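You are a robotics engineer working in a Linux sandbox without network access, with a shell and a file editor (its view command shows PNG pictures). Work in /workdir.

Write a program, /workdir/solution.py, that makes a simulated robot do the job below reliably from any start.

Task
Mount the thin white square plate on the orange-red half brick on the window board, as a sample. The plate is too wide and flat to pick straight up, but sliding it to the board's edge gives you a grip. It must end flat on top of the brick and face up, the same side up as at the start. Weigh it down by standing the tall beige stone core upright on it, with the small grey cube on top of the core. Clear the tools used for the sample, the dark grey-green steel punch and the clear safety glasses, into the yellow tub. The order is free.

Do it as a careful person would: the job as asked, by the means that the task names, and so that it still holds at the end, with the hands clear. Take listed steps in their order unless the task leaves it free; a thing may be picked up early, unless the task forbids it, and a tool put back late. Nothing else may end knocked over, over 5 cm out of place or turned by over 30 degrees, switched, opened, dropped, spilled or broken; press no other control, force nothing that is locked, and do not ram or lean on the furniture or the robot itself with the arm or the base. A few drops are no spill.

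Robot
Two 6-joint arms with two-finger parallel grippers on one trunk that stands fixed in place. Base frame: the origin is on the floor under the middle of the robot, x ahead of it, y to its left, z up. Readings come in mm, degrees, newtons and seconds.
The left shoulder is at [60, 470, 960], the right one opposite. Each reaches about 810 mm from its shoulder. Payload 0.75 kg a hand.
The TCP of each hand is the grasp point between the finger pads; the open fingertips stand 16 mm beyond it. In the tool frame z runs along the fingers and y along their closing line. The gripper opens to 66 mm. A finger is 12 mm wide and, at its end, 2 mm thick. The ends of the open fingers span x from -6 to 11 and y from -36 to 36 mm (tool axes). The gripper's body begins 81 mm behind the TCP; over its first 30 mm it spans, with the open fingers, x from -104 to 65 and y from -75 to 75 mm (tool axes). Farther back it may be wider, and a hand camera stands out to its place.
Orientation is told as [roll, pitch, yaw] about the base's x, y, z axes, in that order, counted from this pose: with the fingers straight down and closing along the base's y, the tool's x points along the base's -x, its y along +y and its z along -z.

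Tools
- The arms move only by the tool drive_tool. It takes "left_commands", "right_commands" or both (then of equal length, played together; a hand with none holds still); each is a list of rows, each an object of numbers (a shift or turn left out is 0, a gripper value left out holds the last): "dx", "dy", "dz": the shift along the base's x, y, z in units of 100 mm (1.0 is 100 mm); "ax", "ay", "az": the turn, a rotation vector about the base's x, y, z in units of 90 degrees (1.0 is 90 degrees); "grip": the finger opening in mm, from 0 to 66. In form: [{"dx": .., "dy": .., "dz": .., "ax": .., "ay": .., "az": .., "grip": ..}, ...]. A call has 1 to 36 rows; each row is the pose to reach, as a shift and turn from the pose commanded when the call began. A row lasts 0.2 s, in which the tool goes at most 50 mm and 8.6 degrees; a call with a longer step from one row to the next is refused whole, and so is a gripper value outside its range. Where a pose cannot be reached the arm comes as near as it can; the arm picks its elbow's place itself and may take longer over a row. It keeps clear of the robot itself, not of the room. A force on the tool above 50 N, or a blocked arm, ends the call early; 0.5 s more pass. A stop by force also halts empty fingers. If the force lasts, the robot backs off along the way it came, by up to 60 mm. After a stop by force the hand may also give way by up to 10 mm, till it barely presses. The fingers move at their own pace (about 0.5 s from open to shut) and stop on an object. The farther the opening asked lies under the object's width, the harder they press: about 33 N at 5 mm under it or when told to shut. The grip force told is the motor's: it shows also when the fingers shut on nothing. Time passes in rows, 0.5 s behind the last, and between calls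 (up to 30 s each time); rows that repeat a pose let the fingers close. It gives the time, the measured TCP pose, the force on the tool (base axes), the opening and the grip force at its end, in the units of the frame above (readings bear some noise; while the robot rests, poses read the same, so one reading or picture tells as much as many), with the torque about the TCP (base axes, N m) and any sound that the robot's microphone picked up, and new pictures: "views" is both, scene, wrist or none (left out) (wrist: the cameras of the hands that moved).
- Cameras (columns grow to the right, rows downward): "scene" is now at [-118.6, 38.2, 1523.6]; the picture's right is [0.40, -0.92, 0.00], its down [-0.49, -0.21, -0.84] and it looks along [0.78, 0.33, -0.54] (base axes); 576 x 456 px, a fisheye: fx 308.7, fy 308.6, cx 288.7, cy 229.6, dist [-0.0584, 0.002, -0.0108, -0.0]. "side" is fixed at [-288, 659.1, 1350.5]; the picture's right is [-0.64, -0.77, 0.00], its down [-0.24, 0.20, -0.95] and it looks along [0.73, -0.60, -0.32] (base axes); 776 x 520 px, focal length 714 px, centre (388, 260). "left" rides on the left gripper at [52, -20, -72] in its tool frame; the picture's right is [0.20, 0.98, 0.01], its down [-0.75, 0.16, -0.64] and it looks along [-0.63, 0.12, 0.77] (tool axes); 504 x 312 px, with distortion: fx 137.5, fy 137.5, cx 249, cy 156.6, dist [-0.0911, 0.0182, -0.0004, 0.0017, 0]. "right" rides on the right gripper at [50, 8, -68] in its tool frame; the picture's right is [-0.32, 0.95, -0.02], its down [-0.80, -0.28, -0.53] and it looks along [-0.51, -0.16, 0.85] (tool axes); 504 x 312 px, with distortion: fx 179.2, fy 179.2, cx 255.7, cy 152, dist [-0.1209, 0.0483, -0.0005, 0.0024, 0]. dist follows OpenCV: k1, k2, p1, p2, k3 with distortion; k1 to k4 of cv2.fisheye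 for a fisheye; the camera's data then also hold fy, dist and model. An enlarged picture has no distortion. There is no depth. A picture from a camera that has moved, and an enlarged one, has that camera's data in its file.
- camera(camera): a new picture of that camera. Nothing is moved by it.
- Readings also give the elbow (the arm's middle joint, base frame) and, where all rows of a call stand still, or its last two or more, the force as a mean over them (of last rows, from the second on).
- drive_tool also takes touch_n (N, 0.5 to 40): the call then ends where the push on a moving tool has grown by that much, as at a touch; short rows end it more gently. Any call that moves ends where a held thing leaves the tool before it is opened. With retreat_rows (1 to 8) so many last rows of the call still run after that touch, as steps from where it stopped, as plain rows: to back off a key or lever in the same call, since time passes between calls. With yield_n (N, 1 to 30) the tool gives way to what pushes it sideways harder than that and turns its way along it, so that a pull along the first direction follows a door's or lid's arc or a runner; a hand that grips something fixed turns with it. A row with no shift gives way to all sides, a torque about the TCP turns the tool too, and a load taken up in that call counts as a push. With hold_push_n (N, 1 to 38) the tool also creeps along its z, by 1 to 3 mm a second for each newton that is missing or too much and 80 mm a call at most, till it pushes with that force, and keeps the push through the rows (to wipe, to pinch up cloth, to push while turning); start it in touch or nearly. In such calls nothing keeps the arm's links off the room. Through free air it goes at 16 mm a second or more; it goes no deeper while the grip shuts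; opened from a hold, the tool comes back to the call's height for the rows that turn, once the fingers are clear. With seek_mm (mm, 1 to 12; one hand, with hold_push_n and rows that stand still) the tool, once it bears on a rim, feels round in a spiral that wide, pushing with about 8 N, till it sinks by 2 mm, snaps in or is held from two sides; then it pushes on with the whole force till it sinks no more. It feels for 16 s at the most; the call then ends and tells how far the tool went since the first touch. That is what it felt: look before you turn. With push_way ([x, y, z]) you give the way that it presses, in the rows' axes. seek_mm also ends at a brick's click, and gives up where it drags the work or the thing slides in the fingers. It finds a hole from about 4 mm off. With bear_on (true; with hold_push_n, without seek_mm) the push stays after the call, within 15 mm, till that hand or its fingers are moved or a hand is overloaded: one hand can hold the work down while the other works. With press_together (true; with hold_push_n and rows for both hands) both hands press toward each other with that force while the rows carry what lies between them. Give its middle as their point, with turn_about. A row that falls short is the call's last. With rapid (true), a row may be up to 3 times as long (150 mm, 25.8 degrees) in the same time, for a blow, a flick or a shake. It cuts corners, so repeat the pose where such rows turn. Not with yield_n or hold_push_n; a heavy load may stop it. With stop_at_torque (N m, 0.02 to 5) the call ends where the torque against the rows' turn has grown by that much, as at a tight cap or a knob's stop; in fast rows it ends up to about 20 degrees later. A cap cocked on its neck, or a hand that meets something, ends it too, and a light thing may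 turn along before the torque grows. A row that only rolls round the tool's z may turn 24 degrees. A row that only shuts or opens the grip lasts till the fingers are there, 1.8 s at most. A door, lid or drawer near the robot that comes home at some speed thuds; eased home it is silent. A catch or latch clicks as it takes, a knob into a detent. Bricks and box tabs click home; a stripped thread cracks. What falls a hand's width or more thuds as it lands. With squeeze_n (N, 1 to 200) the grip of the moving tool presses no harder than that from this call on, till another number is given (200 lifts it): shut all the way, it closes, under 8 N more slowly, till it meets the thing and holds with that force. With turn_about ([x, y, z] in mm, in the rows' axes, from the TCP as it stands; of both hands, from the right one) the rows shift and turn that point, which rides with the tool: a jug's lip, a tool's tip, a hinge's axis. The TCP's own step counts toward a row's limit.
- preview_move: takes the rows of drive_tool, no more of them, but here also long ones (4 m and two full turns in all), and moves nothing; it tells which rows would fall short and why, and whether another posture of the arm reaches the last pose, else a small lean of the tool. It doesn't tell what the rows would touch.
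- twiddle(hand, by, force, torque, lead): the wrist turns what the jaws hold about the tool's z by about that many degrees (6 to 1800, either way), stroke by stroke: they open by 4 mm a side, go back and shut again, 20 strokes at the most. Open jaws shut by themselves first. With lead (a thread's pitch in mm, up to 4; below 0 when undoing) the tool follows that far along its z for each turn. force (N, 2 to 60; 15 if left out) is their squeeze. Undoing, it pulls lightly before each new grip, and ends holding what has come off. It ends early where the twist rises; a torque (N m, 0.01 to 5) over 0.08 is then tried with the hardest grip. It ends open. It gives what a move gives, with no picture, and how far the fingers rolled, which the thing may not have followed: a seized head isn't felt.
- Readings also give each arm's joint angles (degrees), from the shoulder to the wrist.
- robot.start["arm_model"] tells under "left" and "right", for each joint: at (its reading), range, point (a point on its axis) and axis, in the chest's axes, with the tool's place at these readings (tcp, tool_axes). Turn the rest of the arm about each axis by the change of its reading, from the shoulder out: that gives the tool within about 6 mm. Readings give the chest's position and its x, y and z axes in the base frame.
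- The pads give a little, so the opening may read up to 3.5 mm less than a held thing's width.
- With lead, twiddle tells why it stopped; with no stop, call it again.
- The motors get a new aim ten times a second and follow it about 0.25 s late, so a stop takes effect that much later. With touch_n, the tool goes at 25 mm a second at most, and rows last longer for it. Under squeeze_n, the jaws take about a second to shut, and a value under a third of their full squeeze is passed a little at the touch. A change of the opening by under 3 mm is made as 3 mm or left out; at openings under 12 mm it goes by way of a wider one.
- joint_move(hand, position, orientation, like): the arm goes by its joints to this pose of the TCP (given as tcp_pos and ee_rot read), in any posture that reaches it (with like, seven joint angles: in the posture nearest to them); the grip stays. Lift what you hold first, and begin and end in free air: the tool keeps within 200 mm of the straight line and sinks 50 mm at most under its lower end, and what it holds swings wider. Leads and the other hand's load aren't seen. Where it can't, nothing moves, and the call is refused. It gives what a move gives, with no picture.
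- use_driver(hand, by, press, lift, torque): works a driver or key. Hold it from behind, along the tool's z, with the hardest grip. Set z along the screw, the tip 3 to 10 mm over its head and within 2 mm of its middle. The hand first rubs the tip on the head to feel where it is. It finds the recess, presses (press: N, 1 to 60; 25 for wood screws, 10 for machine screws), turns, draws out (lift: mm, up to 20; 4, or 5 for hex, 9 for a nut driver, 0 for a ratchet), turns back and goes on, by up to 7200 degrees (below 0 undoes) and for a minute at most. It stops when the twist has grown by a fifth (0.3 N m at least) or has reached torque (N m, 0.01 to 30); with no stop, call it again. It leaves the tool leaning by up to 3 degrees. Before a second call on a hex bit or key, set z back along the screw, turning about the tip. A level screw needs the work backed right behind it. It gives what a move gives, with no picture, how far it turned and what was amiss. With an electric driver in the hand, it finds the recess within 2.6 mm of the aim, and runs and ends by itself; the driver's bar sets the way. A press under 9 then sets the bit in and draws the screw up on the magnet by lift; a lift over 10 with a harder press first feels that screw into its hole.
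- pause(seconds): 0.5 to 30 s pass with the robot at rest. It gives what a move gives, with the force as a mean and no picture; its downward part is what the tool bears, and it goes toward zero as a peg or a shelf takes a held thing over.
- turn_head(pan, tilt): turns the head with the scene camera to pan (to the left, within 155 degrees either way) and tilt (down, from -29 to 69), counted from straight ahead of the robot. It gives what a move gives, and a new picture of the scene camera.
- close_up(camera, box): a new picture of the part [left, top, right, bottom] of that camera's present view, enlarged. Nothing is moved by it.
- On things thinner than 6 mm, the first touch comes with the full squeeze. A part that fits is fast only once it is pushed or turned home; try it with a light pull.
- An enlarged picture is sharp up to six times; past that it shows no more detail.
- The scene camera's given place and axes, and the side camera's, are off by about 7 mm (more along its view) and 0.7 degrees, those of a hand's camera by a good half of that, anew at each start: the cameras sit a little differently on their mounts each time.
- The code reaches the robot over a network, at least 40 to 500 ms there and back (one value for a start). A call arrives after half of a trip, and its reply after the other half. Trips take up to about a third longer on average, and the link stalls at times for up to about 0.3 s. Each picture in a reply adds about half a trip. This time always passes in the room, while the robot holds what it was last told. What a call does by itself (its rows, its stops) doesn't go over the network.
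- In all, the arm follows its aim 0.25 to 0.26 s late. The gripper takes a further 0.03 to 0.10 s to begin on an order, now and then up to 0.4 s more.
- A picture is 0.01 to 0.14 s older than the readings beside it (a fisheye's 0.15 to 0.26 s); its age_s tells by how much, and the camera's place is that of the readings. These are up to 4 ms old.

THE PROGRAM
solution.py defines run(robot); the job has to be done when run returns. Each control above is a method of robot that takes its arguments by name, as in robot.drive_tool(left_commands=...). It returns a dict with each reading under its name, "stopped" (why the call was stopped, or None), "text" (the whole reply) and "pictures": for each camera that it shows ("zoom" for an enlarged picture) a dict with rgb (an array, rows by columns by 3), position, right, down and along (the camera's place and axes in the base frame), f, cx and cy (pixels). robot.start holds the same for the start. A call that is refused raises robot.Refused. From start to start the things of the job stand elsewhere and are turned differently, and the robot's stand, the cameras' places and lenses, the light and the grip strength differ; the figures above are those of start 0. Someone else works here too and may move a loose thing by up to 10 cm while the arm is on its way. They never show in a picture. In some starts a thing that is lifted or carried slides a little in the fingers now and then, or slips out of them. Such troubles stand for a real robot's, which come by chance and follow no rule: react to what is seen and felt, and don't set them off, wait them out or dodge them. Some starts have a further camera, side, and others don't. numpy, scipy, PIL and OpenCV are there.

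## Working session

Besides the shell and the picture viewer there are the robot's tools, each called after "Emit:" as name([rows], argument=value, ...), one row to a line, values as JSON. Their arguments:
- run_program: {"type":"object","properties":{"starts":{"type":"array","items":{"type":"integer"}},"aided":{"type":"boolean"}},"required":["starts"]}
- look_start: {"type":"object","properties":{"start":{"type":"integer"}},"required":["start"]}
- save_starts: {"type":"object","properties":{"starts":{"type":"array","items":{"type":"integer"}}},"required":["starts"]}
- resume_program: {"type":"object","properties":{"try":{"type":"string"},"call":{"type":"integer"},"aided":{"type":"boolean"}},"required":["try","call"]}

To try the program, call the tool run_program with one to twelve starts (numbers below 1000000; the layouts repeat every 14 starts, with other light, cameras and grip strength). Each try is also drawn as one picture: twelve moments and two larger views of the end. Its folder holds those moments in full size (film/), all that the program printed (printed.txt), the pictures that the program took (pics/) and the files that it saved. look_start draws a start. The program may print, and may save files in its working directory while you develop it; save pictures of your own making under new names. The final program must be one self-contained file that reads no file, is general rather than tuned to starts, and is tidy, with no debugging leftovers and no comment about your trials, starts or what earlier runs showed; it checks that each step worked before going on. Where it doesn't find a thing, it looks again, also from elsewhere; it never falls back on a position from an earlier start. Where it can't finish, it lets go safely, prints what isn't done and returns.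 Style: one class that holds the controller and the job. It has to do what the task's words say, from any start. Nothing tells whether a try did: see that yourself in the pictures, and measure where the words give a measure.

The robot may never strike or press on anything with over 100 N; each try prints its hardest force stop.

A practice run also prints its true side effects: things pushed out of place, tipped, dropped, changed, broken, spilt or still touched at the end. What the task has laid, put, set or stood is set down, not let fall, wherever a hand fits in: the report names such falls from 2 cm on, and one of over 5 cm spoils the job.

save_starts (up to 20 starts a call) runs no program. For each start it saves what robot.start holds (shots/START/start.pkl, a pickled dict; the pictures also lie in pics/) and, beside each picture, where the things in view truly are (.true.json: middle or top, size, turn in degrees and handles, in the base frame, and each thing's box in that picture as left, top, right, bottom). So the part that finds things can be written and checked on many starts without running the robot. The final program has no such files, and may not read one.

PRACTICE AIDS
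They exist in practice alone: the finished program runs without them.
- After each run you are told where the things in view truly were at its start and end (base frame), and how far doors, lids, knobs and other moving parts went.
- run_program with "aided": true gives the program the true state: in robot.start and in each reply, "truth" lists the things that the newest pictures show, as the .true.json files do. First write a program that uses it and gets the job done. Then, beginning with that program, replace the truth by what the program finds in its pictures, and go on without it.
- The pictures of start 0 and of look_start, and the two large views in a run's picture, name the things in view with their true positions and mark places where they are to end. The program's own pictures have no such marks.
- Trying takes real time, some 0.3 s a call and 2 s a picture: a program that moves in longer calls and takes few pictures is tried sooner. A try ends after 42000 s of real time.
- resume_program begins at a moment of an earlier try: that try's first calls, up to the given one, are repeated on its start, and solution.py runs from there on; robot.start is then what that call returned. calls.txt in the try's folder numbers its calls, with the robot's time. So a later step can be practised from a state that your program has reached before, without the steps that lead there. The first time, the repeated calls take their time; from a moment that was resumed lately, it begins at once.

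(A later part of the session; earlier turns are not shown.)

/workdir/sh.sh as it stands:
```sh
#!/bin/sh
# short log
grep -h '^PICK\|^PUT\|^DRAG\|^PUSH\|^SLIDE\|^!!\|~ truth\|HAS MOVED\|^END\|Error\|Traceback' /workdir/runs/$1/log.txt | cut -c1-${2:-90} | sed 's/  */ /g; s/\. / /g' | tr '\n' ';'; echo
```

Emit:
run_program(starts=[42,28,32,34,35,38,43,44,45,47], aided=true)

```text
start 42: the program ran to its end; ended at 993 s after 380 calls; force stops 0; side effects: none; picture: runs/025_start42/film.png
truly, at the start (base frame, mm): safety glasses middle [344.0, 154.0, 880.0], turned 96.0 degrees; rinsing tub middle [445.0, 423.0, 926.0], turned 28.0 degrees; masonry punch middle [404.0, 220.0, 871.0], turned -83.0 degrees; blank face plate middle [518.0, 65.0, 865.0], turned -113.0 degrees; half brick middle [387.0, -49.0, 892.0], turned 11.0 degrees; stone core middle [559.0, -54.0, 933.0], turned 47.0 degrees; cement mortar cube middle [481.0, 289.0, 881.0], turned 73.0 degrees; yellow card middle [314.0, 513.0, 862.0], its own corners [[286.0, 537.0, 861.0], [293.0, 483.0, 861.0], [342.0, 489.0, 861.0], [336.0, 543.0, 861.0]], 100% lying open
truly, at the end (base frame, mm): safety glasses middle [423.0, 397.0, 931.0], turned -60.0 degrees; rinsing tub middle [446.0, 423.0, 926.0], turned 28.0 degrees; masonry punch middle [449.0, 418.0, 935.0], turned -40.0 degrees; blank face plate middle [389.0, -52.0, 927.0], turned -136.0 degrees; half brick middle [387.0, -49.0, 892.0], turned 11.0 degrees; stone core middle [388.0, -50.0, 1004.0], turned 51.0 degrees; cement mortar cube middle [382.0, -49.0, 1097.0], turned -49.0 degrees; yellow card middle [314.0, 513.0, 862.0], its own corners [[286.0, 537.0, 861.0], [293.0, 483.0, 861.0], [342.0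, 489.0, 861.0], [336.0, 543.0, 861.0]], 100% lying open; laser level power button middle [317.0, 666.0, 903.0], slid to -0.0 (shut 0.0, open 3.0); laser level middle [384.0, 657.0, 981.0], turned -97.0 degrees; offcut of red cord middle [323.0, 763.0, 866.0]
truly, parts that move: laser level head turns from 0 (shut) to 360 (open) degrees: 0 at the start, 0 to 0 on the way, 0 at the end; laser level power button slides from 0 (shut) to 3 (open) mm: -0 at the start, -0 to -0 on the way, -0 at the end; front window right casement turns from 0 (shut) to 75 (open) degrees: 0 at the start, 0 to 0 on the way, 0 at the end; front window left casement turns from 0 (shut) to 75 (open) degrees: 0 at the start, 0 to 0 on the way, 0 at the end
Setback: the core can't be set down as it is held
Setback: the core can't be set down as it is held
Setback: the core can't be set down as it is held
The job is done.

start 28: the program ran to its end; ended at 899 s after 384 calls; force stops 0; side effects: none; picture: runs/025_start28/film.png
truly, at the start (base frame, mm): safety glasses middle [344.0, 154.0, 880.0], turned 96.0 degrees; rinsing tub middle [445.0, 423.0, 926.0], turned 28.0 degrees; masonry punch middle [404.0, 220.0, 871.0], turned -83.0 degrees; blank face plate middle [518.0, 65.0, 865.0], turned -113.0 degrees; half brick middle [387.0, -49.0, 892.0], turned 11.0 degrees; stone core middle [559.0, -54.0, 933.0], turned 47.0 degrees; cement mortar cube middle [481.0, 289.0, 881.0], turned 73.0 degrees; yellow card middle [314.0, 513.0, 862.0], its own corners [[286.0, 537.0, 861.0], [293.0, 483.0, 861.0], [342.0, 489.0, 861.0], [336.0, 543.0, 861.0]], 100% lying open
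truly, at the end (base frame, mm): safety glasses middle [419.0, 398.0, 931.0], turned -62.0 degrees; rinsing tub middle [443.0, 424.0, 926.0], turned 29.0 degrees; masonry punch middle [446.0, 419.0, 935.0], turned -40.0 degrees; blank face plate middle [390.0, -49.0, 927.0], turned -134.0 degrees; half brick middle [387.0, -49.0, 892.0], turned 11.0 degrees; stone core middle [391.0, -50.0, 1004.0], turned 51.0 degrees; cement mortar cube middle [383.0, -46.0, 1097.0], turned -39.0 degrees; yellow card middle [314.0, 513.0, 862.0], its own corners [[286.0, 537.0, 861.0], [293.0, 483.0, 861.0], [342.0, 489.0, 861.0], [336.0, 543.0, 861.0]], 100% lying open; laser level middle [384.0, 657.0, 981.0], turned -97.0 degrees; offcut of red cord middle [323.0, 763.0, 866.0]
truly, parts that move: laser level head turns from 0 (shut) to 360 (open) degrees: 0 at the start, 0 to 0 on the way, 0 at the end; laser level power button slides from 0 (shut) to 3 (open) mm: -0 at the start, -0 to -0 on the way, -0 at the end; front window right casement turns from 0 (shut) to 75 (open) degrees: 0 at the start, 0 to 0 on the way, 0 at the end; front window left casement turns from 0 (shut) to 75 (open) degrees: 0 at the start, 0 to 0 on the way, 0 at the end
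Setback: the core can't be set down as it is held
Setback: the core can't be set down as it is held
Setback: the core can't be set down as it is held
The job is done.

start 32: the program ran to its end; ended at 929 s after 359 calls; force stops 0; side effects: none; picture: runs/025_start32/film.png
truly, at the start (base frame, mm): safety glasses middle [393.0, 236.0, 892.0], turned 96.0 degrees; rinsing tub middle [518.0, 343.0, 938.0], turned -98.0 degrees; masonry punch middle [466.0, 181.0, 883.0], turned -71.0 degrees; blank face plate middle [457.0, 22.0, 877.0], turned 90.0 degrees; half brick middle [387.0, -102.0, 904.0], turned -87.0 degrees; stone core middle [505.0, -76.0, 945.0], turned 25.0 degrees; cement mortar cube middle [561.0, 205.0, 893.0], turned -90.0 degrees; long batten middle [272.0, -1017.0, 985.0], turned -92.0 degrees
truly, at the end (base frame, mm): safety glasses middle [486.0, 331.0, 943.0], turned 104.0 degrees; rinsing tub middle [518.0, 344.0, 938.0], turned -97.0 degrees; masonry punch middle [522.0, 336.0, 947.0], turned -69.0 degrees; blank face plate middle [389.0, -98.0, 939.0], turned 66.0 degrees; half brick middle [387.0, -102.0, 904.0], turned -87.0 degrees; stone core middle [386.0, -99.0, 1016.0], turned -23.0 degrees; cement mortar cube middle [385.0, -96.0, 1109.0], turned -157.0 degrees; yellow card middle [402.0, 485.0, 874.0], its own corners [[378.0, 513.0, 873.0], [376.0, 458.0, 873.0], [426.0, 457.0, 873.0], [428.0, 512.0, 873.0]], 100% lying open; laser level middle [492.0, 617.0, 993.0], turned -106.0 degrees
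truly, parts that move: laser level head turns from 0 (shut) to 360 (open) degrees: 0 at the start, 0 to 0 on the way, 0 at the end; laser level power button slides from 0 (shut) to 3 (open) mm: -0 at the start, -0 to -0 on the way, -0 at the end; front window right casement turns from 0 (shut) to 75 (open) degrees: 0 at the start, 0 to 0 on the way, 0 at the end; front window left casement turns from 0 (shut) to 75 (open) degrees: 0 at the start, 0 to 0 on the way, 0 at the end
The job is done.

start 34: the program ran to its end; ended at 1869 s after 484 calls; force stops 0; side effects: none; picture: runs/025_start34/film.png
truly, at the start (base frame, mm): safety glasses middle [286.0, 203.0, 884.0], turned -87.0 degrees; rinsing tub middle [402.0, 402.0, 930.0], turned 82.0 degrees; masonry punch middle [370.0, 221.0, 875.0], turned -82.0 degrees; blank face plate middle [365.0, 51.0, 870.0], turned 76.0 degrees; half brick middle [350.0, -81.0, 896.0], turned -55.0 degrees; stone core middle [477.0, -25.0, 938.0], turned -134.0 degrees; cement mortar cube middle [473.0, 127.0, 885.0], turned -126.0 degrees; long batten middle [302.0, -1007.0, 978.0], turned -85.0 degrees; front window right casement middle [595.0, 64.0, 1447.0], turned to 0.0 degrees (shut 0.0, open 75.0); yellow card middle [260.0, 501.0, 866.0], its own corners [[232.0, 526.0, 865.0], [237.0, 471.0, 865.0], [287.0, 475.0, 865.0], [282.0, 530.0, 865.0]], 100% lying open
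truly, at the end (base frame, mm): safety glasses middle [427.0, 370.0, 935.0], turned 34.0 degrees; rinsing tub middle [408.0, 395.0, 930.0], turned 84.0 degrees; masonry punch middle [411.0, 399.0, 939.0], turned 42.0 degrees; blank face plate middle [354.0, -80.0, 932.0], turned 58.0 degrees; half brick middle [350.0, -81.0, 896.0], turned -55.0 degrees; stone core middle [477.0, -25.0, 938.0], turned -134.0 degrees; cement mortar cube middle [473.0, 127.0, 885.0], turned -126.0 degrees; yellow card middle [260.0, 501.0, 866.0], its own corners [[232.0, 526.0, 865.0], [237.0, 471.0, 865.0], [287.0, 475.0, 865.0], [282.0, 530.0, 865.0]], 100% lying open; laser level middle [334.0, 642.0, 986.0], turned -99.0 degrees; laser level power button middle [267.0, 653.0, 907.0], slid to -0.0 (shut 0.0, open 3.0); offcut of red cord middle [297.0, 759.0, 870.0]
truly, parts that move: front window right casement turns from 0 (shut) to 75 (open) degrees: 0 at the start, 0 to 0 on the way, 0 at the end; laser level head turns from 0 (shut) to 360 (open) degrees: 0 at the start, 0 to 0 on the way, 0 at the end; laser level power button slides from 0 (shut) to 3 (open) mm: -0 at the start, -0 to -0 on the way, -0 at the end; front window left casement turns from 0 (shut) to 75 (open) degrees: 0 at the start, 0 to 0 on the way, 0 at the end
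Setback: no sign of the brick
Setback: no sign of the brick
Setback: no sign of the brick
Setback: no sign of the brick
Setback: no sign of the brick
Setback: no sign of the brick
Setback: no sign of the brick
Setback: no sign of the brick
Setback: no sign of the brick
Setback: no sign of the brick
Not in place: plate, core, cube.

start 35: the program ran to its end; ended at 1000 s after 390 calls; force stops 0; side effects: none; picture: runs/025_start35/film.png
truly, at the start (base frame, mm): safety glasses middle [343.0, 227.0, 892.0], turned 74.0 degrees; rinsing tub middle [472.0, 443.0, 938.0], turned -93.0 degrees; masonry punch middle [413.0, 261.0, 883.0], turned -90.0 degrees; blank face plate middle [481.0, 97.0, 878.0], turned 76.0 degrees; half brick middle [342.0, -30.0, 904.0], turned -2.0 degrees; stone core middle [482.0, 6.0, 945.0], turned 104.0 degrees; cement mortar cube middle [528.0, 245.0, 893.0], turned 173.0 degrees; scrap of red barrier tape middle [434.0, -128.0, 879.0], its own corners [[353.0, -120.0, 873.0], [364.0, -170.0, 877.0], [513.0, -138.0, 875.0], [504.0, -89.0, 873.0]], 81% lying open
truly, at the end (base frame, mm): safety glasses middle [447.0, 421.0, 943.0], turned 123.0 degrees; rinsing tub middle [472.0, 442.0, 938.0], turned -94.0 degrees; masonry punch middle [477.0, 439.0, 947.0], turned -50.0 degrees; blank face plate middle [338.0, -33.0, 939.0], turned 123.0 degrees; half brick middle [342.0, -30.0, 904.0], turned -2.0 degrees; stone core middle [341.0, -30.0, 1017.0], turned 126.0 degrees; cement mortar cube middle [339.0, -28.0, 1109.0], turned -32.0 degrees; yellow card middle [363.0, 559.0, 874.0], its own corners [[339.0, 588.0, 873.0], [337.0, 533.0, 873.0], [387.0, 531.0, 873.0], [389.0, 586.0, 873.0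]], 100% lying open; laser level head middle [458.0, 690.0, 1028.0], turned to 0.0 degrees (shut 0.0, open 360.0); laser level middle [453.0, 691.0, 994.0], turned -106.0 degrees
truly, parts that move: laser level head turns from 0 (shut) to 360 (open) degrees: 0 at the start, 0 to 0 on the way, 0 at the end; laser level power button slides from 0 (shut) to 3 (open) mm: -0 at the start, -0 to -0 on the way, -0 at the end; front window right casement turns from 0 (shut) to 75 (open) degrees: 0 at the start, 0 to 0 on the way, 0 at the end; front window left casement turns from 0 (shut) to 75 (open) degrees: 0 at the start, 0 to 0 on the way, 0 at the end
Setback: something has been moved
Setback: the left arm was stopped: stopped in row 8 (left hand): the held thing left the tool; the commanded pose is now the measured one
The job is done.

start 38: the program ran to its end; ended at 850 s after 342 calls; force stops 0; side effects: none; picture: runs/025_start38/film.png
truly, at the start (base frame, mm): safety glasses middle [352.0, 98.0, 878.0], turned -90.0 degrees; rinsing tub middle [466.0, 304.0, 924.0], turned -167.0 degrees; masonry punch middle [414.0, 131.0, 869.0], turned -84.0 degrees; blank face plate middle [331.0, -41.0, 864.0], turned 158.0 degrees; half brick middle [339.0, -148.0, 890.0], turned 87.0 degrees; stone core middle [456.0, -32.0, 931.0], turned 6.0 degrees; cement mortar cube middle [507.0, 134.0, 879.0], turned -159.0 degrees; yellow card middle [351.0, 434.0, 860.0], its own corners [[328.0, 463.0, 859.0], [324.0, 408.0, 859.0], [374.0, 404.0, 859.0], [378.0, 459.0, 859.0]], 100% lying open
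truly, at the end (base frame, mm): safety glasses middle [440.0, 332.0, 929.0], turned -126.0 degrees; rinsing tub middle [466.0, 310.0, 924.0], turned -171.0 degrees; masonry punch middle [471.0, 313.0, 933.0], turned 47.0 degrees; blank face plate middle [342.0, -151.0, 926.0], turned 137.0 degrees; half brick middle [339.0, -148.0, 890.0], turned 87.0 degrees; stone core middle [344.0, -154.0, 1003.0], turned 0.0 degrees; cement mortar cube middle [343.0, -151.0, 1095.0], turned 109.0 degrees; laser level head middle [451.0, 561.0, 1014.0], turned to 0.0 degrees (shut 0.0, open 360.0); yellow card middle [351.0, 434.0, 860.0], its own corners [[328.0, 463.0, 859.0], [324.0, 408.0, 859.0], [374.0, 404.0, 859.0], [378.0, 459.0, 859.0]], 100% lying open; laser level middle [446.0, 562.0, 980.0], turned -108.0 degrees; scrap of red barrier tape middle [398.0, -256.0, 865.0], its own corners [[318.0, -245.0, 859.0], [327.0, -295.0, 863.0], [477.0, -268.0, 861.0], [469.0, -219.0, 859.0]], 81% lying open; offcut of red cord middle [435.0, 665.0, 864.0]
truly, parts that move: laser level head turns from 0 (shut) to 360 (open) degrees: 0 at the start, 0 to 0 on the way, 0 at the end; laser level power button slides from 0 (shut) to 3 (open) mm: -0 at the start, -0 to -0 on the way, -0 at the end; front window right casement turns from 0 (shut) to 75 (open) degrees: 0 at the start, 0 to 0 on the way, 0 at the end; front window left casement turns from 0 (shut) to 75 (open) degrees: 0 at the start, 0 to 0 on the way, 0 at the end
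The job is done.

start 43: the program ran to its end; ended at 992 s after 433 calls; force stops 0; side effects: none; picture: runs/025_start43/film.png
truly, at the start (base frame, mm): safety glasses middle [396.0, 186.0, 884.0], turned 80.0 degrees; rinsing tub middle [529.0, 323.0, 930.0], turned -107.0 degrees; masonry punch middle [452.0, 172.0, 876.0], turned -92.0 degrees; blank face plate middle [405.0, 6.0, 870.0], turned 151.0 degrees; half brick middle [401.0, -122.0, 896.0], turned -1.0 degrees; stone core middle [521.0, -89.0, 938.0], turned -143.0 degrees; cement mortar cube middle [557.0, 64.0, 885.0], turned -24.0 degrees; scrap of red barrier tape middle [494.0, -219.0, 871.0], its own corners [[413.0, -211.0, 865.0], [425.0, -261.0, 869.0], [574.0, -227.0, 868.0], [563.0, -179.0, 865.0]], 81% lying open
truly, at the end (base frame, mm): safety glasses middle [500.0, 304.0, 935.0], turned 104.0 degrees; rinsing tub middle [531.0, 319.0, 930.0], turned -108.0 degrees; masonry punch middle [534.0, 315.0, 939.0], turned -70.0 degrees; blank face plate middle [407.0, -121.0, 932.0], turned 131.0 degrees; half brick middle [401.0, -122.0, 896.0], turned -1.0 degrees; stone core middle [405.0, -121.0, 1009.0], turned 169.0 degrees; cement mortar cube middle [400.0, -120.0, 1101.0], turned 1.0 degrees; yellow card middle [414.0, 468.0, 866.0], its own corners [[390.0, 496.0, 865.0], [388.0, 441.0, 865.0], [438.0, 440.0, 865.0], [440.0, 495.0, 866.0]], 100% lying open; laser level head middle [508.0, 600.0, 1020.0], turned to 0.0 degrees (shut 0.0, open 360.0); laser level middle [503.0, 601.0, 986.0], turned -105.0 degrees
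truly, parts that move: laser level head turns from 0 (shut) to 360 (open) degrees: 0 at the start, 0 to 0 on the way, 0 at the end; laser level power button slides from 0 (shut) to 3 (open) mm: -0 at the start, -0 to -0 on the way, -0 at the end; front window right casement turns from 0 (shut) to 75 (open) degrees: 0 at the start, 0 to 0 on the way, 0 at the end; front window left casement turns from 0 (shut) to 75 (open) degrees: 0 at the start, 0 to 0 on the way, 0 at the end
Setback: someone has moved the plate
Setback: the cube can't be set down as it is held
Setback: the cube can't be set down as it is held
Setback: the cube can't be set down as it is held
Setback: the cube can't be set down as it is held
Setback: the cube can't be set down as it is held
The job is done.

start 44: the program ran to its end; ended at 844 s after 329 calls; force stops 0; side effects: none; picture: runs/025_start44/film.png
truly, at the start (base frame, mm): safety glasses middle [384.0, 218.0, 876.0], turned -112.0 degrees; rinsing tub middle [515.0, 309.0, 922.0], turned -99.0 degrees; masonry punch middle [428.0, 149.0, 867.0], turned -112.0 degrees; blank face plate middle [489.0, -25.0, 862.0], turned -85.0 degrees; half brick middle [368.0, -117.0, 888.0], turned 167.0 degrees; stone core middle [475.0, -135.0, 929.0], turned -166.0 degrees; cement mortar cube middle [554.0, 79.0, 877.0], turned 101.0 degrees; scrap of red barrier tape middle [446.0, -229.0, 863.0], its own corners [[366.0, -217.0, 857.0], [375.0, -268.0, 861.0], [525.0, -242.0, 859.0], [518.0, -193.0, 857.0]], 81% lying open
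truly, at the end (base frame, mm): safety glasses middle [490.0, 285.0, 927.0], turned -65.0 degrees; rinsing tub middle [515.0, 307.0, 922.0], turned -99.0 degrees; masonry punch middle [519.0, 303.0, 931.0], turned -60.0 degrees; blank face plate middle [370.0, -117.0, 923.0], turned -79.0 degrees; half brick middle [368.0, -117.0, 888.0], turned 167.0 degrees; stone core middle [371.0, -117.0, 1001.0], turned -171.0 degrees; cement mortar cube middle [367.0, -111.0, 1093.0], turned 36.0 degrees; yellow card middle [408.0, 461.0, 858.0], its own corners [[385.0, 490.0, 857.0], [381.0, 436.0, 857.0], [431.0, 432.0, 857.0], [435.0, 486.0, 857.0]], 100% lying open; laser level head middle [509.0, 587.0, 1012.0], turned to 0.0 degrees (shut 0.0, open 360.0); laser level middle [505.0, 588.0, 978.0], turned -109.0 degrees
truly, parts that move: laser level head turns from 0 (shut) to 360 (open) degrees: 0 at the start, 0 to 0 on the way, 0 at the end; laser level power button slides from 0 (shut) to 3 (open) mm: -0 at the start, -0 to -0 on the way, -0 at the end; front window left casement turns from 0 (shut) to 75 (open) degrees: 0 at the start, 0 to 0 on the way, 0 at the end; front window right casement turns from 0 (shut) to 75 (open) degrees: 0 at the start, 0 to 0 on the way, 0 at the end
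The job is done.

start 45: the program ran to its end; ended at 3120 s after 696 calls; force stops 0; side effects: safety glasses on the floor; picture: runs/025_start45/film.png
truly, at the start (base frame, mm): safety glasses middle [314.0, 172.0, 893.0], turned 91.0 degrees; rinsing tub middle [406.0, 395.0, 939.0], turned 3.0 degrees; masonry punch middle [371.0, 212.0, 884.0], turned 87.0 degrees; blank face plate middle [327.0, 18.0, 878.0], turned -112.0 degrees; half brick middle [294.0, -121.0, 905.0], turned 82.0 degrees; stone core middle [448.0, -110.0, 946.0], turned 95.0 degrees; cement mortar cube middle [483.0, 123.0, 894.0], turned 103.0 degrees; long batten middle [182.0, -1026.0, 987.0], turned -92.0 degrees
truly, at the end (base frame, mm): safety glasses middle [173.0, 404.0, 28.0], turned 58.0 degrees; rinsing tub middle [406.0, 395.0, 939.0], turned 3.0 degrees; masonry punch middle [418.0, 408.0, 953.0], turned -131.0 degrees; blank face plate middle [295.0, -122.0, 940.0], turned -134.0 degrees; half brick middle [294.0, -121.0, 905.0], turned 82.0 degrees; stone core middle [292.0, -123.0, 1017.0], turned 97.0 degrees; cement mortar cube middle [286.0, -117.0, 1110.0], turned 22.0 degrees; yellow card middle [324.0, 476.0, 875.0], its own corners [[300.0, 504.0, 874.0], [298.0, 449.0, 874.0], [347.0, 447.0, 874.0], [350.0, 502.0, 874.0]], 100% lying open; laser level middle [415.0, 607.0, 994.0], turned -106.0 degrees; scrap of red barrier tape middle [392.0, -212.0, 879.0], its own corners [[312.0, -204.0, 874.0], [323.0, -254.0, 878.0], [472.0, -222.0, 876.0], [462.0, -173.0, 874.0]], 81% lying open; offcut of red cord middle [423.0, 703.0, 879.0]
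truly, parts that move: laser level head turns from 0 (shut) to 360 (open) degrees: 0 at the start, 0 to 0 on the way, 0 at the end; laser level power button slides from 0 (shut) to 3 (open) mm: -0 at the start, -0 to -0 on the way, -0 at the end; front window right casement turns from 0 (shut) to 75 (open) degrees: 0 at the start, 0 to 0 on the way, 0 at the end; front window left casement turns from 0 (shut) to 75 (open) degrees: 0 at the start, 0 to 0 on the way, 0 at the end
Setback: the left arm was stopped: stopped in row 9 (left hand): the held thing left the tool; the commanded pose is now the measured one
Setback: no sign of the glasses
Setback: no sign of the glasses
Setback: no sign of the glasses
Setback: no sign of the glasses
Setback: no sign of the glasses
Setback: no sign of the glasses
Setback: no sign of the glasses
Setback: no sign of the glasses
Setback: no sign of the glasses
Setback: no sign of the glasses
Setback: no sign of the glasses
Setback: no sign of the glasses
Not in place: glasses.

start 47: the program ran to its end; ended at 868 s after 342 calls; force stops 0; side effects: none; picture: runs/025_start47/film.png
truly, at the start (base frame, mm): safety glasses middle [285.0, 139.0, 889.0], turned -90.0 degrees; rinsing tub middle [403.0, 314.0, 936.0], turned -96.0 degrees; masonry punch middle [349.0, 145.0, 881.0], turned -91.0 degrees; blank face plate middle [411.0, -14.0, 875.0], turned -158.0 degrees; half brick middle [327.0, -129.0, 901.0], turned -177.0 degrees; stone core middle [416.0, -133.0, 943.0], turned -8.0 degrees; cement mortar cube middle [430.0, 83.0, 890.0], turned -95.0 degrees; yellow card middle [272.0, 441.0, 871.0], its own corners [[246.0, 468.0, 871.0], [248.0, 413.0, 871.0], [298.0, 415.0, 871.0],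 [296.0, 470.0, 871.0]], 100% lying open
truly, at the end (base frame, mm): safety glasses middle [372.0, 308.0, 940.0], turned -78.0 degrees; rinsing tub middle [402.0, 315.0, 936.0], turned -97.0 degrees; masonry punch middle [405.0, 311.0, 944.0], turned -69.0 degrees; blank face plate middle [327.0, -126.0, 937.0], turned -153.0 degrees; half brick middle [327.0, -129.0, 901.0], turned -177.0 degrees; stone core middle [325.0, -126.0, 1014.0], turned 0.0 degrees; cement mortar cube middle [321.0, -122.0, 1107.0], turned -160.0 degrees; laser level middle [351.0, 580.0, 991.0], turned -101.0 degrees; yellow card middle [272.0, 441.0, 871.0], its own corners [[246.0, 468.0, 871.0], [248.0, 413.0, 871.0], [298.0, 415.0, 871.0], [296.0, 470.0, 871.0]], 100% lying open; offcut of red cord middle [324.0, 697.0, 875.0]; scrap of red barrier tape middle [399.0, -238.0, 876.0], its own corners [[318.0, -236.0, 871.0], [333.0, -285.0, 875.0], [479.0, -241.0, 873.0], [465.0, -193.0, 871.0]], 81% lying open
truly, parts that move: laser level head turns from 0 (shut) to 360 (open) degrees: 0 at the start, 0 to 0 on the way, 0 at the end; laser level power button slides from 0 (shut) to 3 (open) mm: -0 at the start, -0 to -0 on the way, -0 at the end; front window right casement turns from 0 (shut) to 75 (open) degrees: 0 at the start, 0 to 0 on the way, 0 at the end; front window left casement turns from 0 (shut) to 75 (open) degrees: 0 at the start, 0 to 0 on the way, 0 at the end
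Setback: something has been moved
The job is done.
```

```bash
cd /workdir; for s in 34 45 42 43 35; do echo "== $s"; ./sh.sh 025_start$s | cut -c1-1500; done; grep SURVEY runs/025_start34/log.txt | cut -c1-330 | head -8
```

```text
== 34
PICK punch left b98 l30; ~ truth 75 punch moved [-2 -1 1.] tilt 0;PUT punch tub;PICK glasses left b94 l30;PUT glasses tub; ~ truth 158 tub moved [ 4 -6 0.] tilt 0; ~ truth 158 punch moved [ 1 -4 0.] tilt 48;DRAG [-24.1 12.7 -91.9 7.4]; ~ truth 183 plate moved [-95 5 0.] tilt 0;PICK plate right b30 l61; ~ truth 203 plate moved [10 6 8.] tilt 8;PUT plate brick;PUSH [29.3 5.1]; ~ truth 245 plate moved [2 1 0.] tilt 0; ~ truth 246 plate moved [7 1 0.] tilt 0; ~ truth 247 plate moved [10 2 0.] tilt 0; ~ truth 248 plate moved [6 1 0.] tilt 0; ~ truth 249 plate moved [8 2 0.] tilt 0;!! SETBACK in advance no sign of the brick;!! SETBACK in advance no sign of the brick;!! SETBACK in advance no sign of the brick;!! SETBACK in advance no sign of the brick;!! SETBACK in advance no sign of the brick;!! SETBACK in advance no sign of the brick;!! SETBACK in advance no sign of the brick;!! SETBACK in advance no sign of the brick;!! SETBACK in advance no sign of the brick;!! SETBACK in advance no sign of the brick;END 484 1869.0 619.134220535;
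== 45
PICK punch left b-92 l10;PUT punch tub; ~ truth 76 glasses moved [-179 247 -844.] tilt 143; ~ truth 77 glasses moved [ 39 -16 -21.] tilt 179;!! SETBACK in put the left arm was stopped: stopped in row 9 (left hand): the held thing l;PICK punch left b79 l35;PUT punch tub;!! SETBACK in advance no sign of the glasses;!! SETBACK in advance no sign of the glasses;!! SETBACK in advance no sign of the glasses;!! SETBACK in advance no sign of the glasses;!! SETBACK in advance no sign of the glasses;!! SETBACK in advance no sign of the glasses;DRAG [-37.9 -4.2 -45.9 -4.9]; ~ truth 317 plate moved [-43 -5 0.] tilt 0;PICK plate right b23 l70; ~ truth 358 plate moved [ 6 4 10.] tilt 9;PUT plate brick;PUSH [24.2 -6 ]; ~ truth 417 plate moved [3 0 0.] tilt 0; ~ truth 418 plate moved [ 5 -2 0.] tilt 0; ~ truth 419 plate moved [ 6 -2 0.] tilt 0; ~ truth 420 plate moved [ 4 -2 0.] tilt 0; ~ truth 421 plate moved [ 6 -2 0.] tilt 0;PICK core right b10 l50;PUT core plate;PICK cube left b13 l50;PUT cube core;!! SETBACK in advance no sign of the glasses;!! SETBACK in advance no sign of the glasses;!! SETBACK in advance no sign of the glasses;!! SETBACK in advance no sign of the glasses;!! SETBACK in advance no sign of the glasses;!! SETBACK in advance no sign of the glasses;END 696 3119.5 1403.89408099;
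== 42
PICK punch left b98 l25; ~ truth 77 punch moved [-3 0 0.] tilt 0;PUT punch tub;PICK glasses left b-84 l30;PUT glasses tub;DRAG [-132.9 39.6 -176.7 35.6]; ~ truth 194 plate moved [-175 38 0.] tilt 0; ~ truth 195 plate moved [-3 1 0.] tilt 0;PICK plate right b27 l67; ~ truth 214 plate moved [ 8 4 10.] tilt 9;PUT plate brick;PUSH [13.7 -4 ]; ~ truth 259 plate moved [ 6 -2 0.] tilt 0; ~ truth 260 plate moved [ 3 -2 0.] tilt 0; ~ truth 261 plate moved [ 4 -1 0.] tilt 0;PICK core right b10 l50;PUT core plate;!! SETBACK in put the core can't be set down as it is held;PUT core plate;!! SETBACK in put the core can't be set down as it is held;PUT core plate;!! SETBACK in put the core can't be set down as it is held;PUT core board;PICK core left b0 l80;PUT core plate;PICK cube left b72 l45;PUT cube core;END 380 991.7 398.868323994;
== 43
PICK punch left b86 l15;PUT punch tub;PICK glasses left b80 l30;PUT glasses tub;DRAG [ -4 2.4 -24 2.1]; ~ truth 173 plate moved [53 42 0.] tilt 0; HAS MOVED pla[101 374 4]e[ 8 -5 -1]; ~ truth 181 plate moved [-2 2 0.] tilt 0;!! SETBACK in drag_plate someone has moved the plate;DRAG [-32.3 -3.8 -76.7 -14.3]; ~ truth 202 plate moved [-76 -16 0.] tilt 0;PICK plate right b18 l73; ~ truth 223 plate moved [5 3 9.] tilt 9;PUT plate brick;PUSH [ 9.2 -0.9]; ~ truth 267 plate moved [ 3 -1 0.] tilt 0; ~ truth 268 plate moved [4 0 0.] tilt 0; ~ truth 269 plate moved [3 0 0.] tilt 0;PICK core right b10 l50;PUT core plate;PICK cube left b-24 l55;PUT cube core;!! SETBACK in put the cube can't be set down as it is held;PUT cube core;!! SETBACK in put the cube can't be set down as it is held;PUT cube core;!! SETBACK in put the cube can't be set down as it is held;PUT cube board;!! SETBACK in put the cube can't be set down as it is held;PUT cube board;!! SETBACK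 in put the cube can't be set down as it is held;PICK cube right b17 l45;PUT cube core;END 433 992.0 455.887457897;
== 35
PICK punch left b91 l30;PUT punch tub;PICK glasses left b75 l30;PUT glasses tub;DRAG [ -18.2 22.8 -157.5 51.4]; ~ truth 168 plate moved [12 49 0.] tilt 0; HAS MOVED pla[190 390 4]e[ 1 5 -1];!! SETBACK in drag_plate something has been moved;DRAG [ -65.7 10.2 -169.3 26.9]; ~ truth 195 plate moved [-94 28 0.] tilt 0;DRAG [-32.8 -29.5 -78 -77.3]; ~ truth 220 plate moved [-67 -70 -1.] tilt 0; ~ truth 221 plate moved [-3 -1 1.] tilt 0;DRAG [ 0.6 -4.2 -7.4 -5 ]; ~ truth 244 plate moved [-6 -5 0.] tilt 0;PICK plate left b-36 l70; ~ truth 264 plate moved [ 5 -5 9.] tilt 9;PUT plate brick;PICK core left b-20 l60;PUT core plate;PICK cube left b-5 l45;PUT cube core;!! SETBACK in put the left arm was stopped: stopped in row 8 (left hand): the held thing l;PICK cube left b-11 l40;PUT cube core;END 390 999.9 481.32703003;
SURVEY 55 cpu57 tub[180 693  65]e[ 4 -1  2]0.67 bri[ 85 216  31]e[-1 -1  2]0.62 pla[110 345   4]e[-1 -2  1]0.76 cor[215 260  72]e[-2 -2  1]0.59 pun[131 515  10]e[ 1 -2  2]0.56 gla[ 45 503  19]e[ 1 -2  2]0.51 cub[224 413  20]e[-1 -1  2]0.41
SURVEY 107 cpu98 tub[179 692  65]e[ 3 -3  2]0.62 bri[ 85 216  31]e[-1 -1  2]0.62 pla[110 345   4]e[-1 -2  1]0.76 cor[214 260  72]e[-3 -2  1]0.59 gla[ 45 503  19]e[ 1 -2  2]0.51 cub[224 414  20]e[ 0 -1  2]0.41
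SURVEY 164 cpu144 tub[184 686  65]e[ 4 -1  2]0.57 bri[ 85 216  31]e[-1 -1  2]0.62 pla[110 345   4]e[-1 -2  1]0.76 cor[215 260  72]e[-2 -2  1]0.59 cub[224 414  20]e[ 0 -1  2]0.40
SURVEY 189 cpu200 tub[184 686  65]e[ 4 -1  2]0.56 bri[ 85 216  31]e[-1 -1  2]0.62 pla[ 17 356   4]e[ 1 -1  1]0.70 cor[214 260  72]e[-3 -2  1]0.59 cub[224 414  20]e[ 0 -1  2]0.40
SURVEY 229 cpu267 tub[184 686  65]e[ 4 -1  2]0.56 bri[ 86 215  31]e[ 0 -2  2]0.39 pla[ 56 212  66]e[ 1 -1  1]0.77 cor[215 260  72]e[-2 -2  1]0.59 cub[224 414  20]e[ 0 -1  2]0.40
SURVEY 274 cpu315 tub[184 686  65]e[ 4 -1  2]0.56 pla[145 201   4]e[ 57 -13 -61]0.34 cor[215 260  72]e[-2 -2  1]0.59 cub[224 414  20]e[ 0 -1  2]0.40
SURVEY 295 cpu349 tub[184 686  65]e[ 4 -1  2]0.56 pla[141 195   4]e[ 52 -19 -61]0.45 cor[215 260  72]e[-2 -2  1]0.59 cub[224 414  20]e[ 0 -1  2]0.40
SURVEY 316 cpu380 tub[184 686  65]e[ 4 -1  2]0.56 pla[141 195   4]e[ 52 -19 -61]0.46 cor[214 260  72]e[-3 -2  1]0.59 cub[224 414  20]e[ 0 -1  2]0.40
```

```bash
cd /workdir; sed -n '/^ADVANCE punch/,/^ADVANCE plate/p' runs/025_start45/log.txt | grep -v "^   [0-9]* t.* [lr] to.*w 66" | cut -c1-200 | sed 's/  */ /g' | awk 'NR>=22 && NR<=95'
```

```text
 ~ truth 76 glasses moved [-179. 247. -844.] tilt 143
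 # 76 heard: thud | stopped in row 9 (left hand): the held thing left the tool; the commanded pose is now the measured one
 ~ truth 77 glasses moved [ 39. -16. -21.] tilt 179
!! SETBACK in put the left arm was stopped: stopped in row 9 (left hand): the held thing left the tool; the commanded pose is now the measured one
 78 fingers 0 -> 0.0 force 21.8
 79 t240 l to [-112.4 786.6 275.2] err [-0.2 -1.2 0.3] rot 0.4 q [ 0 -45 108 0 117 70] F [ 6 -2 9] w 0.0
 84 t267 l to [ 88. 205.6 159.9] err [-0.4 -0.6 1. ] rot 0.3 q [ 71 45 33 -21 71 160] F [-8 28 -8] w 0.0
 88 t285 l to [-28.1 417. 227.1] err [ 0. -0.4 0.2] rot 0.4 q [ 85 -14 117 -64 51 -152] F [ 2 -15 4] w 0.0
 91 t300 l to [-112.4 786.6 275.2] err [ 0.1 -0.4 -0.8] rot 0.3 q [ 0 -45 108 0 116 70] F [ 2 -1 -8] w 0.0
SURVEY 102 cpu142 tub[130 722 65]e[-6 2 1]0.59 bri[ 38 202 31]e[-4 2 1]0.61 pla[ 62 342 4]e[-7 2 1]0.62 cor[189 219 72]e[-7 2 1]0.56 pun[ 98 526 10]e[-6 0 1]0.36 cub[217 452 20]e[-5 
ADVANCE punch cpu142
PICK punch left b79 l35
 103 fingers 40 -> 40.0 force 0.1
 104 t377 l to [ 93.3 496.9 69.1] err [-1.4 1.2 0.5] rot 0.4 q [ 56 30 75 -24 100 137] F [-11 16 -1] w 40.0
 look pun[ 98 526 10]e[-6 0 1] s:0.40 l:0.37
 -> pun[ 98 526 10]e[-6 0 1]
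 109 t389 l* to [ 93.3 505.4 59.2] err [1.2 1.6 0.1] rot 0.5 q [ 56 29 79 -25 97 137] F [ 11 -18 -2] w 40.0
 110 t391 l* to [ 94.7 513.3 47.8] err [-0.4 -0.7 0.8] rot 0.4 q [ 55 29 81 -25 95 137] F [ 11 -18 -1] w 40.0
 FEEL b78 l35 [ 98. 532.5 17.9]
 111 t392 l* to [ 98. 532.5 35.9] err [-0.3 0.3 -1.4] rot 0.3 q [ 54 28 87 -26 90 138] F [ 10 -17 -2] w 40.0
 112 t394 l* to [ 98. 532.5 24.9] err [1.3 0.8 0.5] rot 0.3 q [ 53 29 87 -26 89 138] F [ 0 -3 4] w 40.0
 113 t395 l* to [ 98. 532.5 22.4] err [0.7 1.2 0.8] rot 0.3 q [ 53 29 87 -26 89 138] F [ 2 -4 5] w 40.0
 114 t396 l* to [ 98. 532.5 19.9] err [1.1 1. 1.3] rot 0.2 q [ 53 29 87 -26 89 138] F [ 3 -4 6] w 40.0
 115 t397 l* to [ 98. 532.5 17.4] err [1. 1. 1.7] rot 0.2 q [ 53 29 87 -26 88 138] F [ 2 -4 6] w 40.0
 116 t398 l* to [ 98. 532.5 14.9] err [1.2 0.9 3.9] rot 0.2 q [ 53 29 88 -26 88 138] F [ 3 -6 11] w 40.3
 felt at [1.2 0.9 0.9]
 last punch s:0.35 l:0.23
 119 fingers 0 -> 23.2 force 31.9
 120 t406 l* to [ 98. 532.5 59.9] err [-0.1 0.9 -0.4] rot 0.5 q [ 53 26 84 -26 94 136] F [ -1 1 -12] w 23.2
PUT punch tub
 121 t412 l to [ 48.1 530.8 189.9] err [-1. 0.2 -1.2] rot 0.6 q [ 59 16 75 -26 114 132] F [ 0 0 -13] w 23.2
 124 t428 l to [131. 723.1 255.5] err [ 0.5 1.1 -1.1] rot 0.2 q [ 20 -6 84 -15 95 -112] F [14 -7 5] w 23.2
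 125 t430 l to [131. 723.1 225.5] err [ 0.1 1.4 -0.5] rot 0.2 q [ 20 -6 91 -15 90 -110] F [16 -6 6] w 23.2
 refit pun[136 731 225]e[-8 -1 4] moved [-2.3 0. -1.3] [0. 2. 0.] s:0.34 l:0.29 tilt 51
 look tub[130 722 65]e[-6 2 1] s:0.55 l:0.42
 -> tub[130 722 65]e[-6 2 1]
 130 t440 l* to [135.1 728.3 217.2] err [-0.1 1.2 0.9] rot 0.4 q [ 20 -6 92 -15 88 -110] F [ 6 -4 4] w 23.2
 FEEL b50 l17 [135.1 728.3 82.2]
 131 t444 l* to [135.1 728.3 108.2] err [-0.2 2. -0.6] rot 0.5 q [ 20 -4 111 -17 68 -104] F [2 0 5] w 23.2
 132 t445 l* to [135.1 728.3 97.2] err [ 1.1 0.2 -0.2] rot 0.3 q [ 20 -3 112 -17 66 -103] F [ 3 -1 3] w 23.2
 133 t446 l* to [135.1 728.3 94.7] err [-0.4 0.7 -0.6] rot 0.4 q [ 20 -3 112 -17 65 -103] F [3 0 4] w 23.2
 134 t448 l* to [135.1 728.3 92.2] err [-0.1 -0.1 -0. ] rot 0.2 q [ 20 -3 113 -17 65 -103] F [3 0 4] w 23.2
 135 t449 l* to [135.1 728.3 89.7] err [-0.2 -0.3 0.6] rot 0.3 q [ 20 -3 113 -17 65 -103] F [ 2 -1 4] w 23.2
 136 t450 l* to [135.1 728.3 87.2] err [-0.2 -0.1 0.8] rot 0.2 q [ 20 -2 113 -18 64 -103] F [1 0 3] w 23.2
 137 t451 l* to [135.1 728.3 84.7] err [-0.7 -0.2 0.8] rot 0.2 q [ 20 -2 114 -18 64 -102] F [ 2 -1 4] w 23.2
 138 t452 l* to [135.1 728.3 82.2] err [0.2 0.2 2. ] rot 0.3 q [ 20 -2 114 -18 63 -102] F [3 0 7] w 23.2
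 139 t453 l* to [135.1 728.3 79.7] err [1. 0.7 3.7] rot 0.6 q [ 20 -2 114 -18 63 -102] F [3 0 9] w 23.2
 felt at [1. 0.7 1.2]
 last tub s:0.45 l:0.38
 142 fingers 40 -> 40.3 force 0.0
 143 t461 l* to [135.1 728.3 224.7] err [ 0.5 -0.1 0.6] rot 0.2 q [ 20 -6 91 -16 89 -111] F [-13 4 -9] w 40.3
 144 t466 l to [ 12.1 779.1 296.5] err [ 0.6 -0.2 -0.1] rot 0.2 q [ 10 -24 92 -8 108 -20] F [ 8 -2 6] w 40.3
 145 t472 l to [-112.4 786.6 275.2] err [0.2 0.2 0.6] rot 0.2 q [ 0 -45 108 0 117 70] F [ 6 -2 9] w 40.3
 150 t498 l to [ 88. 205.6 159.9] err [-0.7 -1.9 4.4] rot 0.7 q [ 71 45 32 -21 71 159] F [-5 17 -3] w 40.3
 154 t516 l to [-28.1 417. 227.1] err [ 0.9 0.2 -0.4] rot 0.3 q [ 85 -14 117 -65 51 -152] F [ 1 -14 3] w 40.3
 157 t531 l to [-112.4 786.6 275.2] err [-0.4 0.2 -1.7] rot 0.3 q [ 0 -45 109 0 116 70] F [ 2 -3 -9] w 40.3
SURVEY 168 cpu234 tub[130 722 65]e[-6 2 1]0.51 bri[ 38 202 31]e[-4 2 1]0.60 pla[ 62 342 4]e[-7 2 1]0.62 cor[189 219 72]e[-7 2 1]0.57 cub[217 452 20]e[-5 1 1]0.53
ADVANCE glasses cpu234
!! SETBACK in advance no sign of the glasses
 172 t631 l to [ 88. 205.6 159.9] err [-0.3 -1.1 1.4] rot 0.3 q [ 71 45 32 -21 72 159] F [-2 13 -1] w 40.3
 176 t649 l to [-28.1 417. 227.1] err [-0.5 -0.6 1.1] rot 0.4 q [ 86 -14 117 -65 51 -152] F [ 1 -14 3] w 40.3
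 179 t664 l to [-112.4 786.6 275.2] err [-1.2 -0.5 -3.9] rot 0.6 q [ 0 -45 109 0 116 70] F [ 2 -2 -9] w 40.3
SURVEY 190 cpu301 tub[130 722 65]e[-6 2 1]0.51 bri[ 38 202 31]e[-4 2 1]0.61 pla[ 65 342 4]e[-5 1 1]0.62 cor[189 219 72]e[-7 2 1]0.57 cub[217 452 20]e[-5 1 1]0.53
ADVANCE glasses cpu301
!! SETBACK in advance no sign of the glasses
 194 t764 l to [ 88. 205.6 159.9] err [ 0.5 -0.4 1.3] rot 0.5 q [ 71 44 34 -21 70 159] F [-10 33 -10] w 40.3
 198 t782 l to [-28.1 417. 227.1] err [ 0.2 -0.1 -0.1] rot 0.3 q [ 86 -14 117 -65 51 -152] F [ 0 -15 4] w 40.3
 201 t797 l to [-112.4 786.6 275.2] err [-0.5 0.3 -0.5] rot 0.3 q [ 0 -45 108 0 116 70] F [ 2 -3 -8] w 40.3
SURVEY 212 cpu366 tub[130 722 65]e[-6 2 1]0.51 bri[ 38 202 31]e[-4 2 1]0.61 pla[ 65 342 4]e[-5 1 1]0.62 cor[189 219 72]e[-7 2 1]0.57 cub[217 452 20]e[-5 1 1]0.53
ADVANCE glasses cpu366
!! SETBACK in advance no sign of the glasses
 216 t896 l to [ 88. 205.6 159.9] err [ 0. -0.5 3.2] rot 0.4 q [ 71 45 33 -21 71 159] F [-1 5 2] w 40.3
 220 t914 l to [-28.1 417. 227.1] err [-0.6 -0.1 0.3] rot 0.3 q [ 86 -14 117 -64 52 -152] F [ 1 -14 3] w 40.3
 223 t929 l to [-112.4 786.6 275.2] err [ 0.3 0.3 -1.5] rot 0.3 q [ 0 -45 109 0 116 70] F [ 2 -2 -6] w 40.3
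```

```bash
cd /workdir; sed -n '/^SURVEY/,/SETBACK/p' runs/025_start45/log.txt | head -24 | cut -c1-330 | sed 's/  */ /g'; ls runs/025_start45/ | head -12; cat mont.py | head -20
```

```text
SURVEY 56 cpu64 tub[130 722 65]e[-6 2 1]0.59 bri[ 38 202 31]e[-4 2 1]0.61 pla[ 62 342 4]e[-7 2 1]0.61 cor[189 219 72]e[-7 2 1]0.56 pun[102 537 10]e[-6 1 1]0.40 gla[ 46 495 19]e[-6 1 1]0.43 cub[217 452 20]e[-5 1 1]0.53
ADVANCE punch cpu64
PICK punch left b-92 l10
 57 fingers 40 -> 40.0 force 0.0
 58 t194 l to [-15.6 700.8 236.1] err [ 1.2 -0.5 1. ] rot 0.4 q [ 20 -28 107 5 99 8] F [-7 3 -6] w 40.0
 59 t198 l to [101.5 559.2 78.6] err [-0.7 -0.3 1.7] rot 0.2 q [ 33 5 105 9 65 -62] F [-11 8 0] w 40.0
 look pun[102 537 10]e[-6 1 1] s:0.39 l:0.41
 -> pun[102 537 10]e[-6 1 1]
 64 t210 l* to [103. 556.7 66.8] err [ 0.4 -1. 1.6] rot 0.4 q [ 33 6 106 10 63 -63] F [ 3 -1 8] w 40.0
 65 t211 l* to [103. 554.3 53. ] err [ 0.2 0.3 -1.2] rot 0.1 q [ 34 7 107 10 60 -64] F [ 3 -2 6] w 40.0
 FEEL b-93 l10 [102.9 548.4 17.6]
 66 t213 l* to [102.9 548.4 35.6] err [ 0. -0.2 0.6] rot 0.3 q [ 35 9 108 10 57 -64] F [3 0 7] w 40.0
 67 t214 l* to [102.9 548.4 24.6] err [-0.4 -0.2 0.5] rot 0.1 q [ 35 10 109 10 55 -64] F [ 4 -2 6] w 40.0
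 68 t215 l* to [102.9 548.4 22.1] err [-0.5 -0.1 -1.3] rot 0.1 q [ 35 11 110 10 55 -64] F [ 2 -2 7] w 40.0
 69 t216 l* to [102.9 548.4 19.6] err [-0.3 -0.4 -0.7] rot 0.1 q [ 35 11 110 10 54 -64] F [ 2 -2 6] w 40.0
 70 t217 l* to [102.9 548.4 17.1] err [-0.4 -0.2 0.6] rot 0.2 q [ 35 11 110 10 54 -64] F [ 1 0 10] w 40.0
 71 t218 l* to [102.9 548.4 14.6] err [-0. -0.2 3.1] rot 0.2 q [ 35 11 110 10 54 -64] F [ 2 0 14] w 40.6
 felt at [-0. -0.2 0.1]
 last punch s:0.37 l:0.38
 74 fingers 0 -> 23.2 force 32.7
 75 t226 l* to [102.9 548.4 59.6] err [-1.8 -0.8 -1.5] rot 0.3 q [ 35 7 106 10 61 -63] F [ 0 0 -13] w 23.2
PUT punch tub
 ~ truth 76 glasses moved [-179. 247. -844.] tilt 143
 # 76 heard: thud | stopped in row 9 (left hand): the held thing left the tool; the commanded pose is now the measured one
calls.txt
d056_survey.jpg
d056_survey.pkl
d063_re_punch.jpg
d063_re_punch.pkl
d073_last_punch.jpg
d073_last_punch.pkl
d102_survey.jpg
d102_survey.pkl
d108_re_punch.jpg
d108_re_punch.pkl
d118_last_punch.jpg
import sys,cv2,numpy as np
def mont(ims,cols,out,scale=1.0):
    ims=[cv2.imread(i) if isinstance(i,str) else i for i in ims]
    ims=[cv2.resize(i,None,fx=scale,fy=scale,interpolation=cv2.INTER_CUBIC if scale>1 else cv2.INTER_AREA) for i in ims]
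    h=max(i.shape[0] for i in ims); w=max(i.shape[1] for i in ims)
    rows=(len(ims)+cols-1)//cols
    M=np.zeros((rows*h,cols*w,3),np.uint8)
    for k,i in enumerate(ims):
        if i.ndim==2: i=cv2.cvtColor(i,cv2.COLOR_GRAY2BGR)
        M[k//cols*h:k//cols*h+i.shape[0],k%cols*w:k%cols*w+i.shape[1]]=i
    cv2.imwrite(out,M)
if __name__=='__main__':
    mont(sys.argv[4:],int(sys.argv[2]),sys.argv[1],float(sys.argv[3]))
```

```bash
cd /workdir; cat off.py; sed -n 75,79p runs/025_start45/calls.txt | cut -c1-1500
```

```text
import pickle,time,glob,sys
from core import *
from mont import mont
np.set_printoptions(precision=1,suppress=True,linewidth=170)
_M={}
def job(st):
    j=Job.__new__(Job); j.base_errors={h:np.eye(4) for h in SIDES}; j.hands=list(SIDES); j.cleared={}; j.tries=0; j.known_places={}; j.dropped={}; j.__dict__.update(st)
    if not _M: _M.update({n:j.edge_model(n) for n in SIZES})
    j.edge_models=_M; return j
def load(d):
    st,scene,views,T,lag=pickle.load(open(d,'rb')); j=job(st); j.board_colours={}
    for camera in ('scene','left','right'):
        plans = [j.board_plan(view) for view in views + [scene] if view["camera"] == camera]
        j.board_colours[camera] = np.median(np.vstack([j.log_image(plan, 1)[seen] for plan, seen in plans]), 0)
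    return j,scene,views,{n:j.shift(*T[n]['centre'])@j.turn(Z,T[n]['yaw']) for n in SIZES}
CALS=sorted(glob.glob('runs/*/cal.pkl'))
def draw(j,v,things,col=(0,255,0),out=None):
    if out is None: out=v['rgb'][:,:,::-1].copy(); out[~v['seen']]//=2
    for n,p in things.items():
        for u in j.project(v,j.outline(n,p,v)[0]): cv2.circle(out,(int(u[0]*8),int(u[1]*8)),5,col,-1,cv2.LINE_AA,3)
    return out
def loadd(f):
    d=pickle.load(open(f,'rb')); j=job(d[0]); T={n:j.shift(*d[1][n]['centre'])@j.turn(Z,d[1][n]['yaw']) for n in SIZES if n in d[1]}
    return (j,T)+tuple(d[2:])
PARTS='f f k k rail d405 cam motor wrist fore upper'.split()
def why(j,h,pose,opening,touching):
    q=j.joints_for(h,pose[None]); links=j.link_poses(h,q); R=[]
    for k,(link,b) in enumerate(j.arm_parts(h,opening)):
        for o in j.obstacles(touching if k<2 else ()):
            R.append((j.gap(links[link],j.surface_points(b,9),[o],60)[0]-(0 if k<2 else 2 if link==3 else 10),PARTS[k],o[0]))
    r=min(R); return '%s-%s %.0f lee%.0f'%(r[1],r[2],r[0],j.leeway(h,q)[0])
75 226.0 s drive_tool
76 230.4 s drive_tool
77 231.3 s joint_move
78 232.3 s drive_tool
79 240.1 s drive_tool
```

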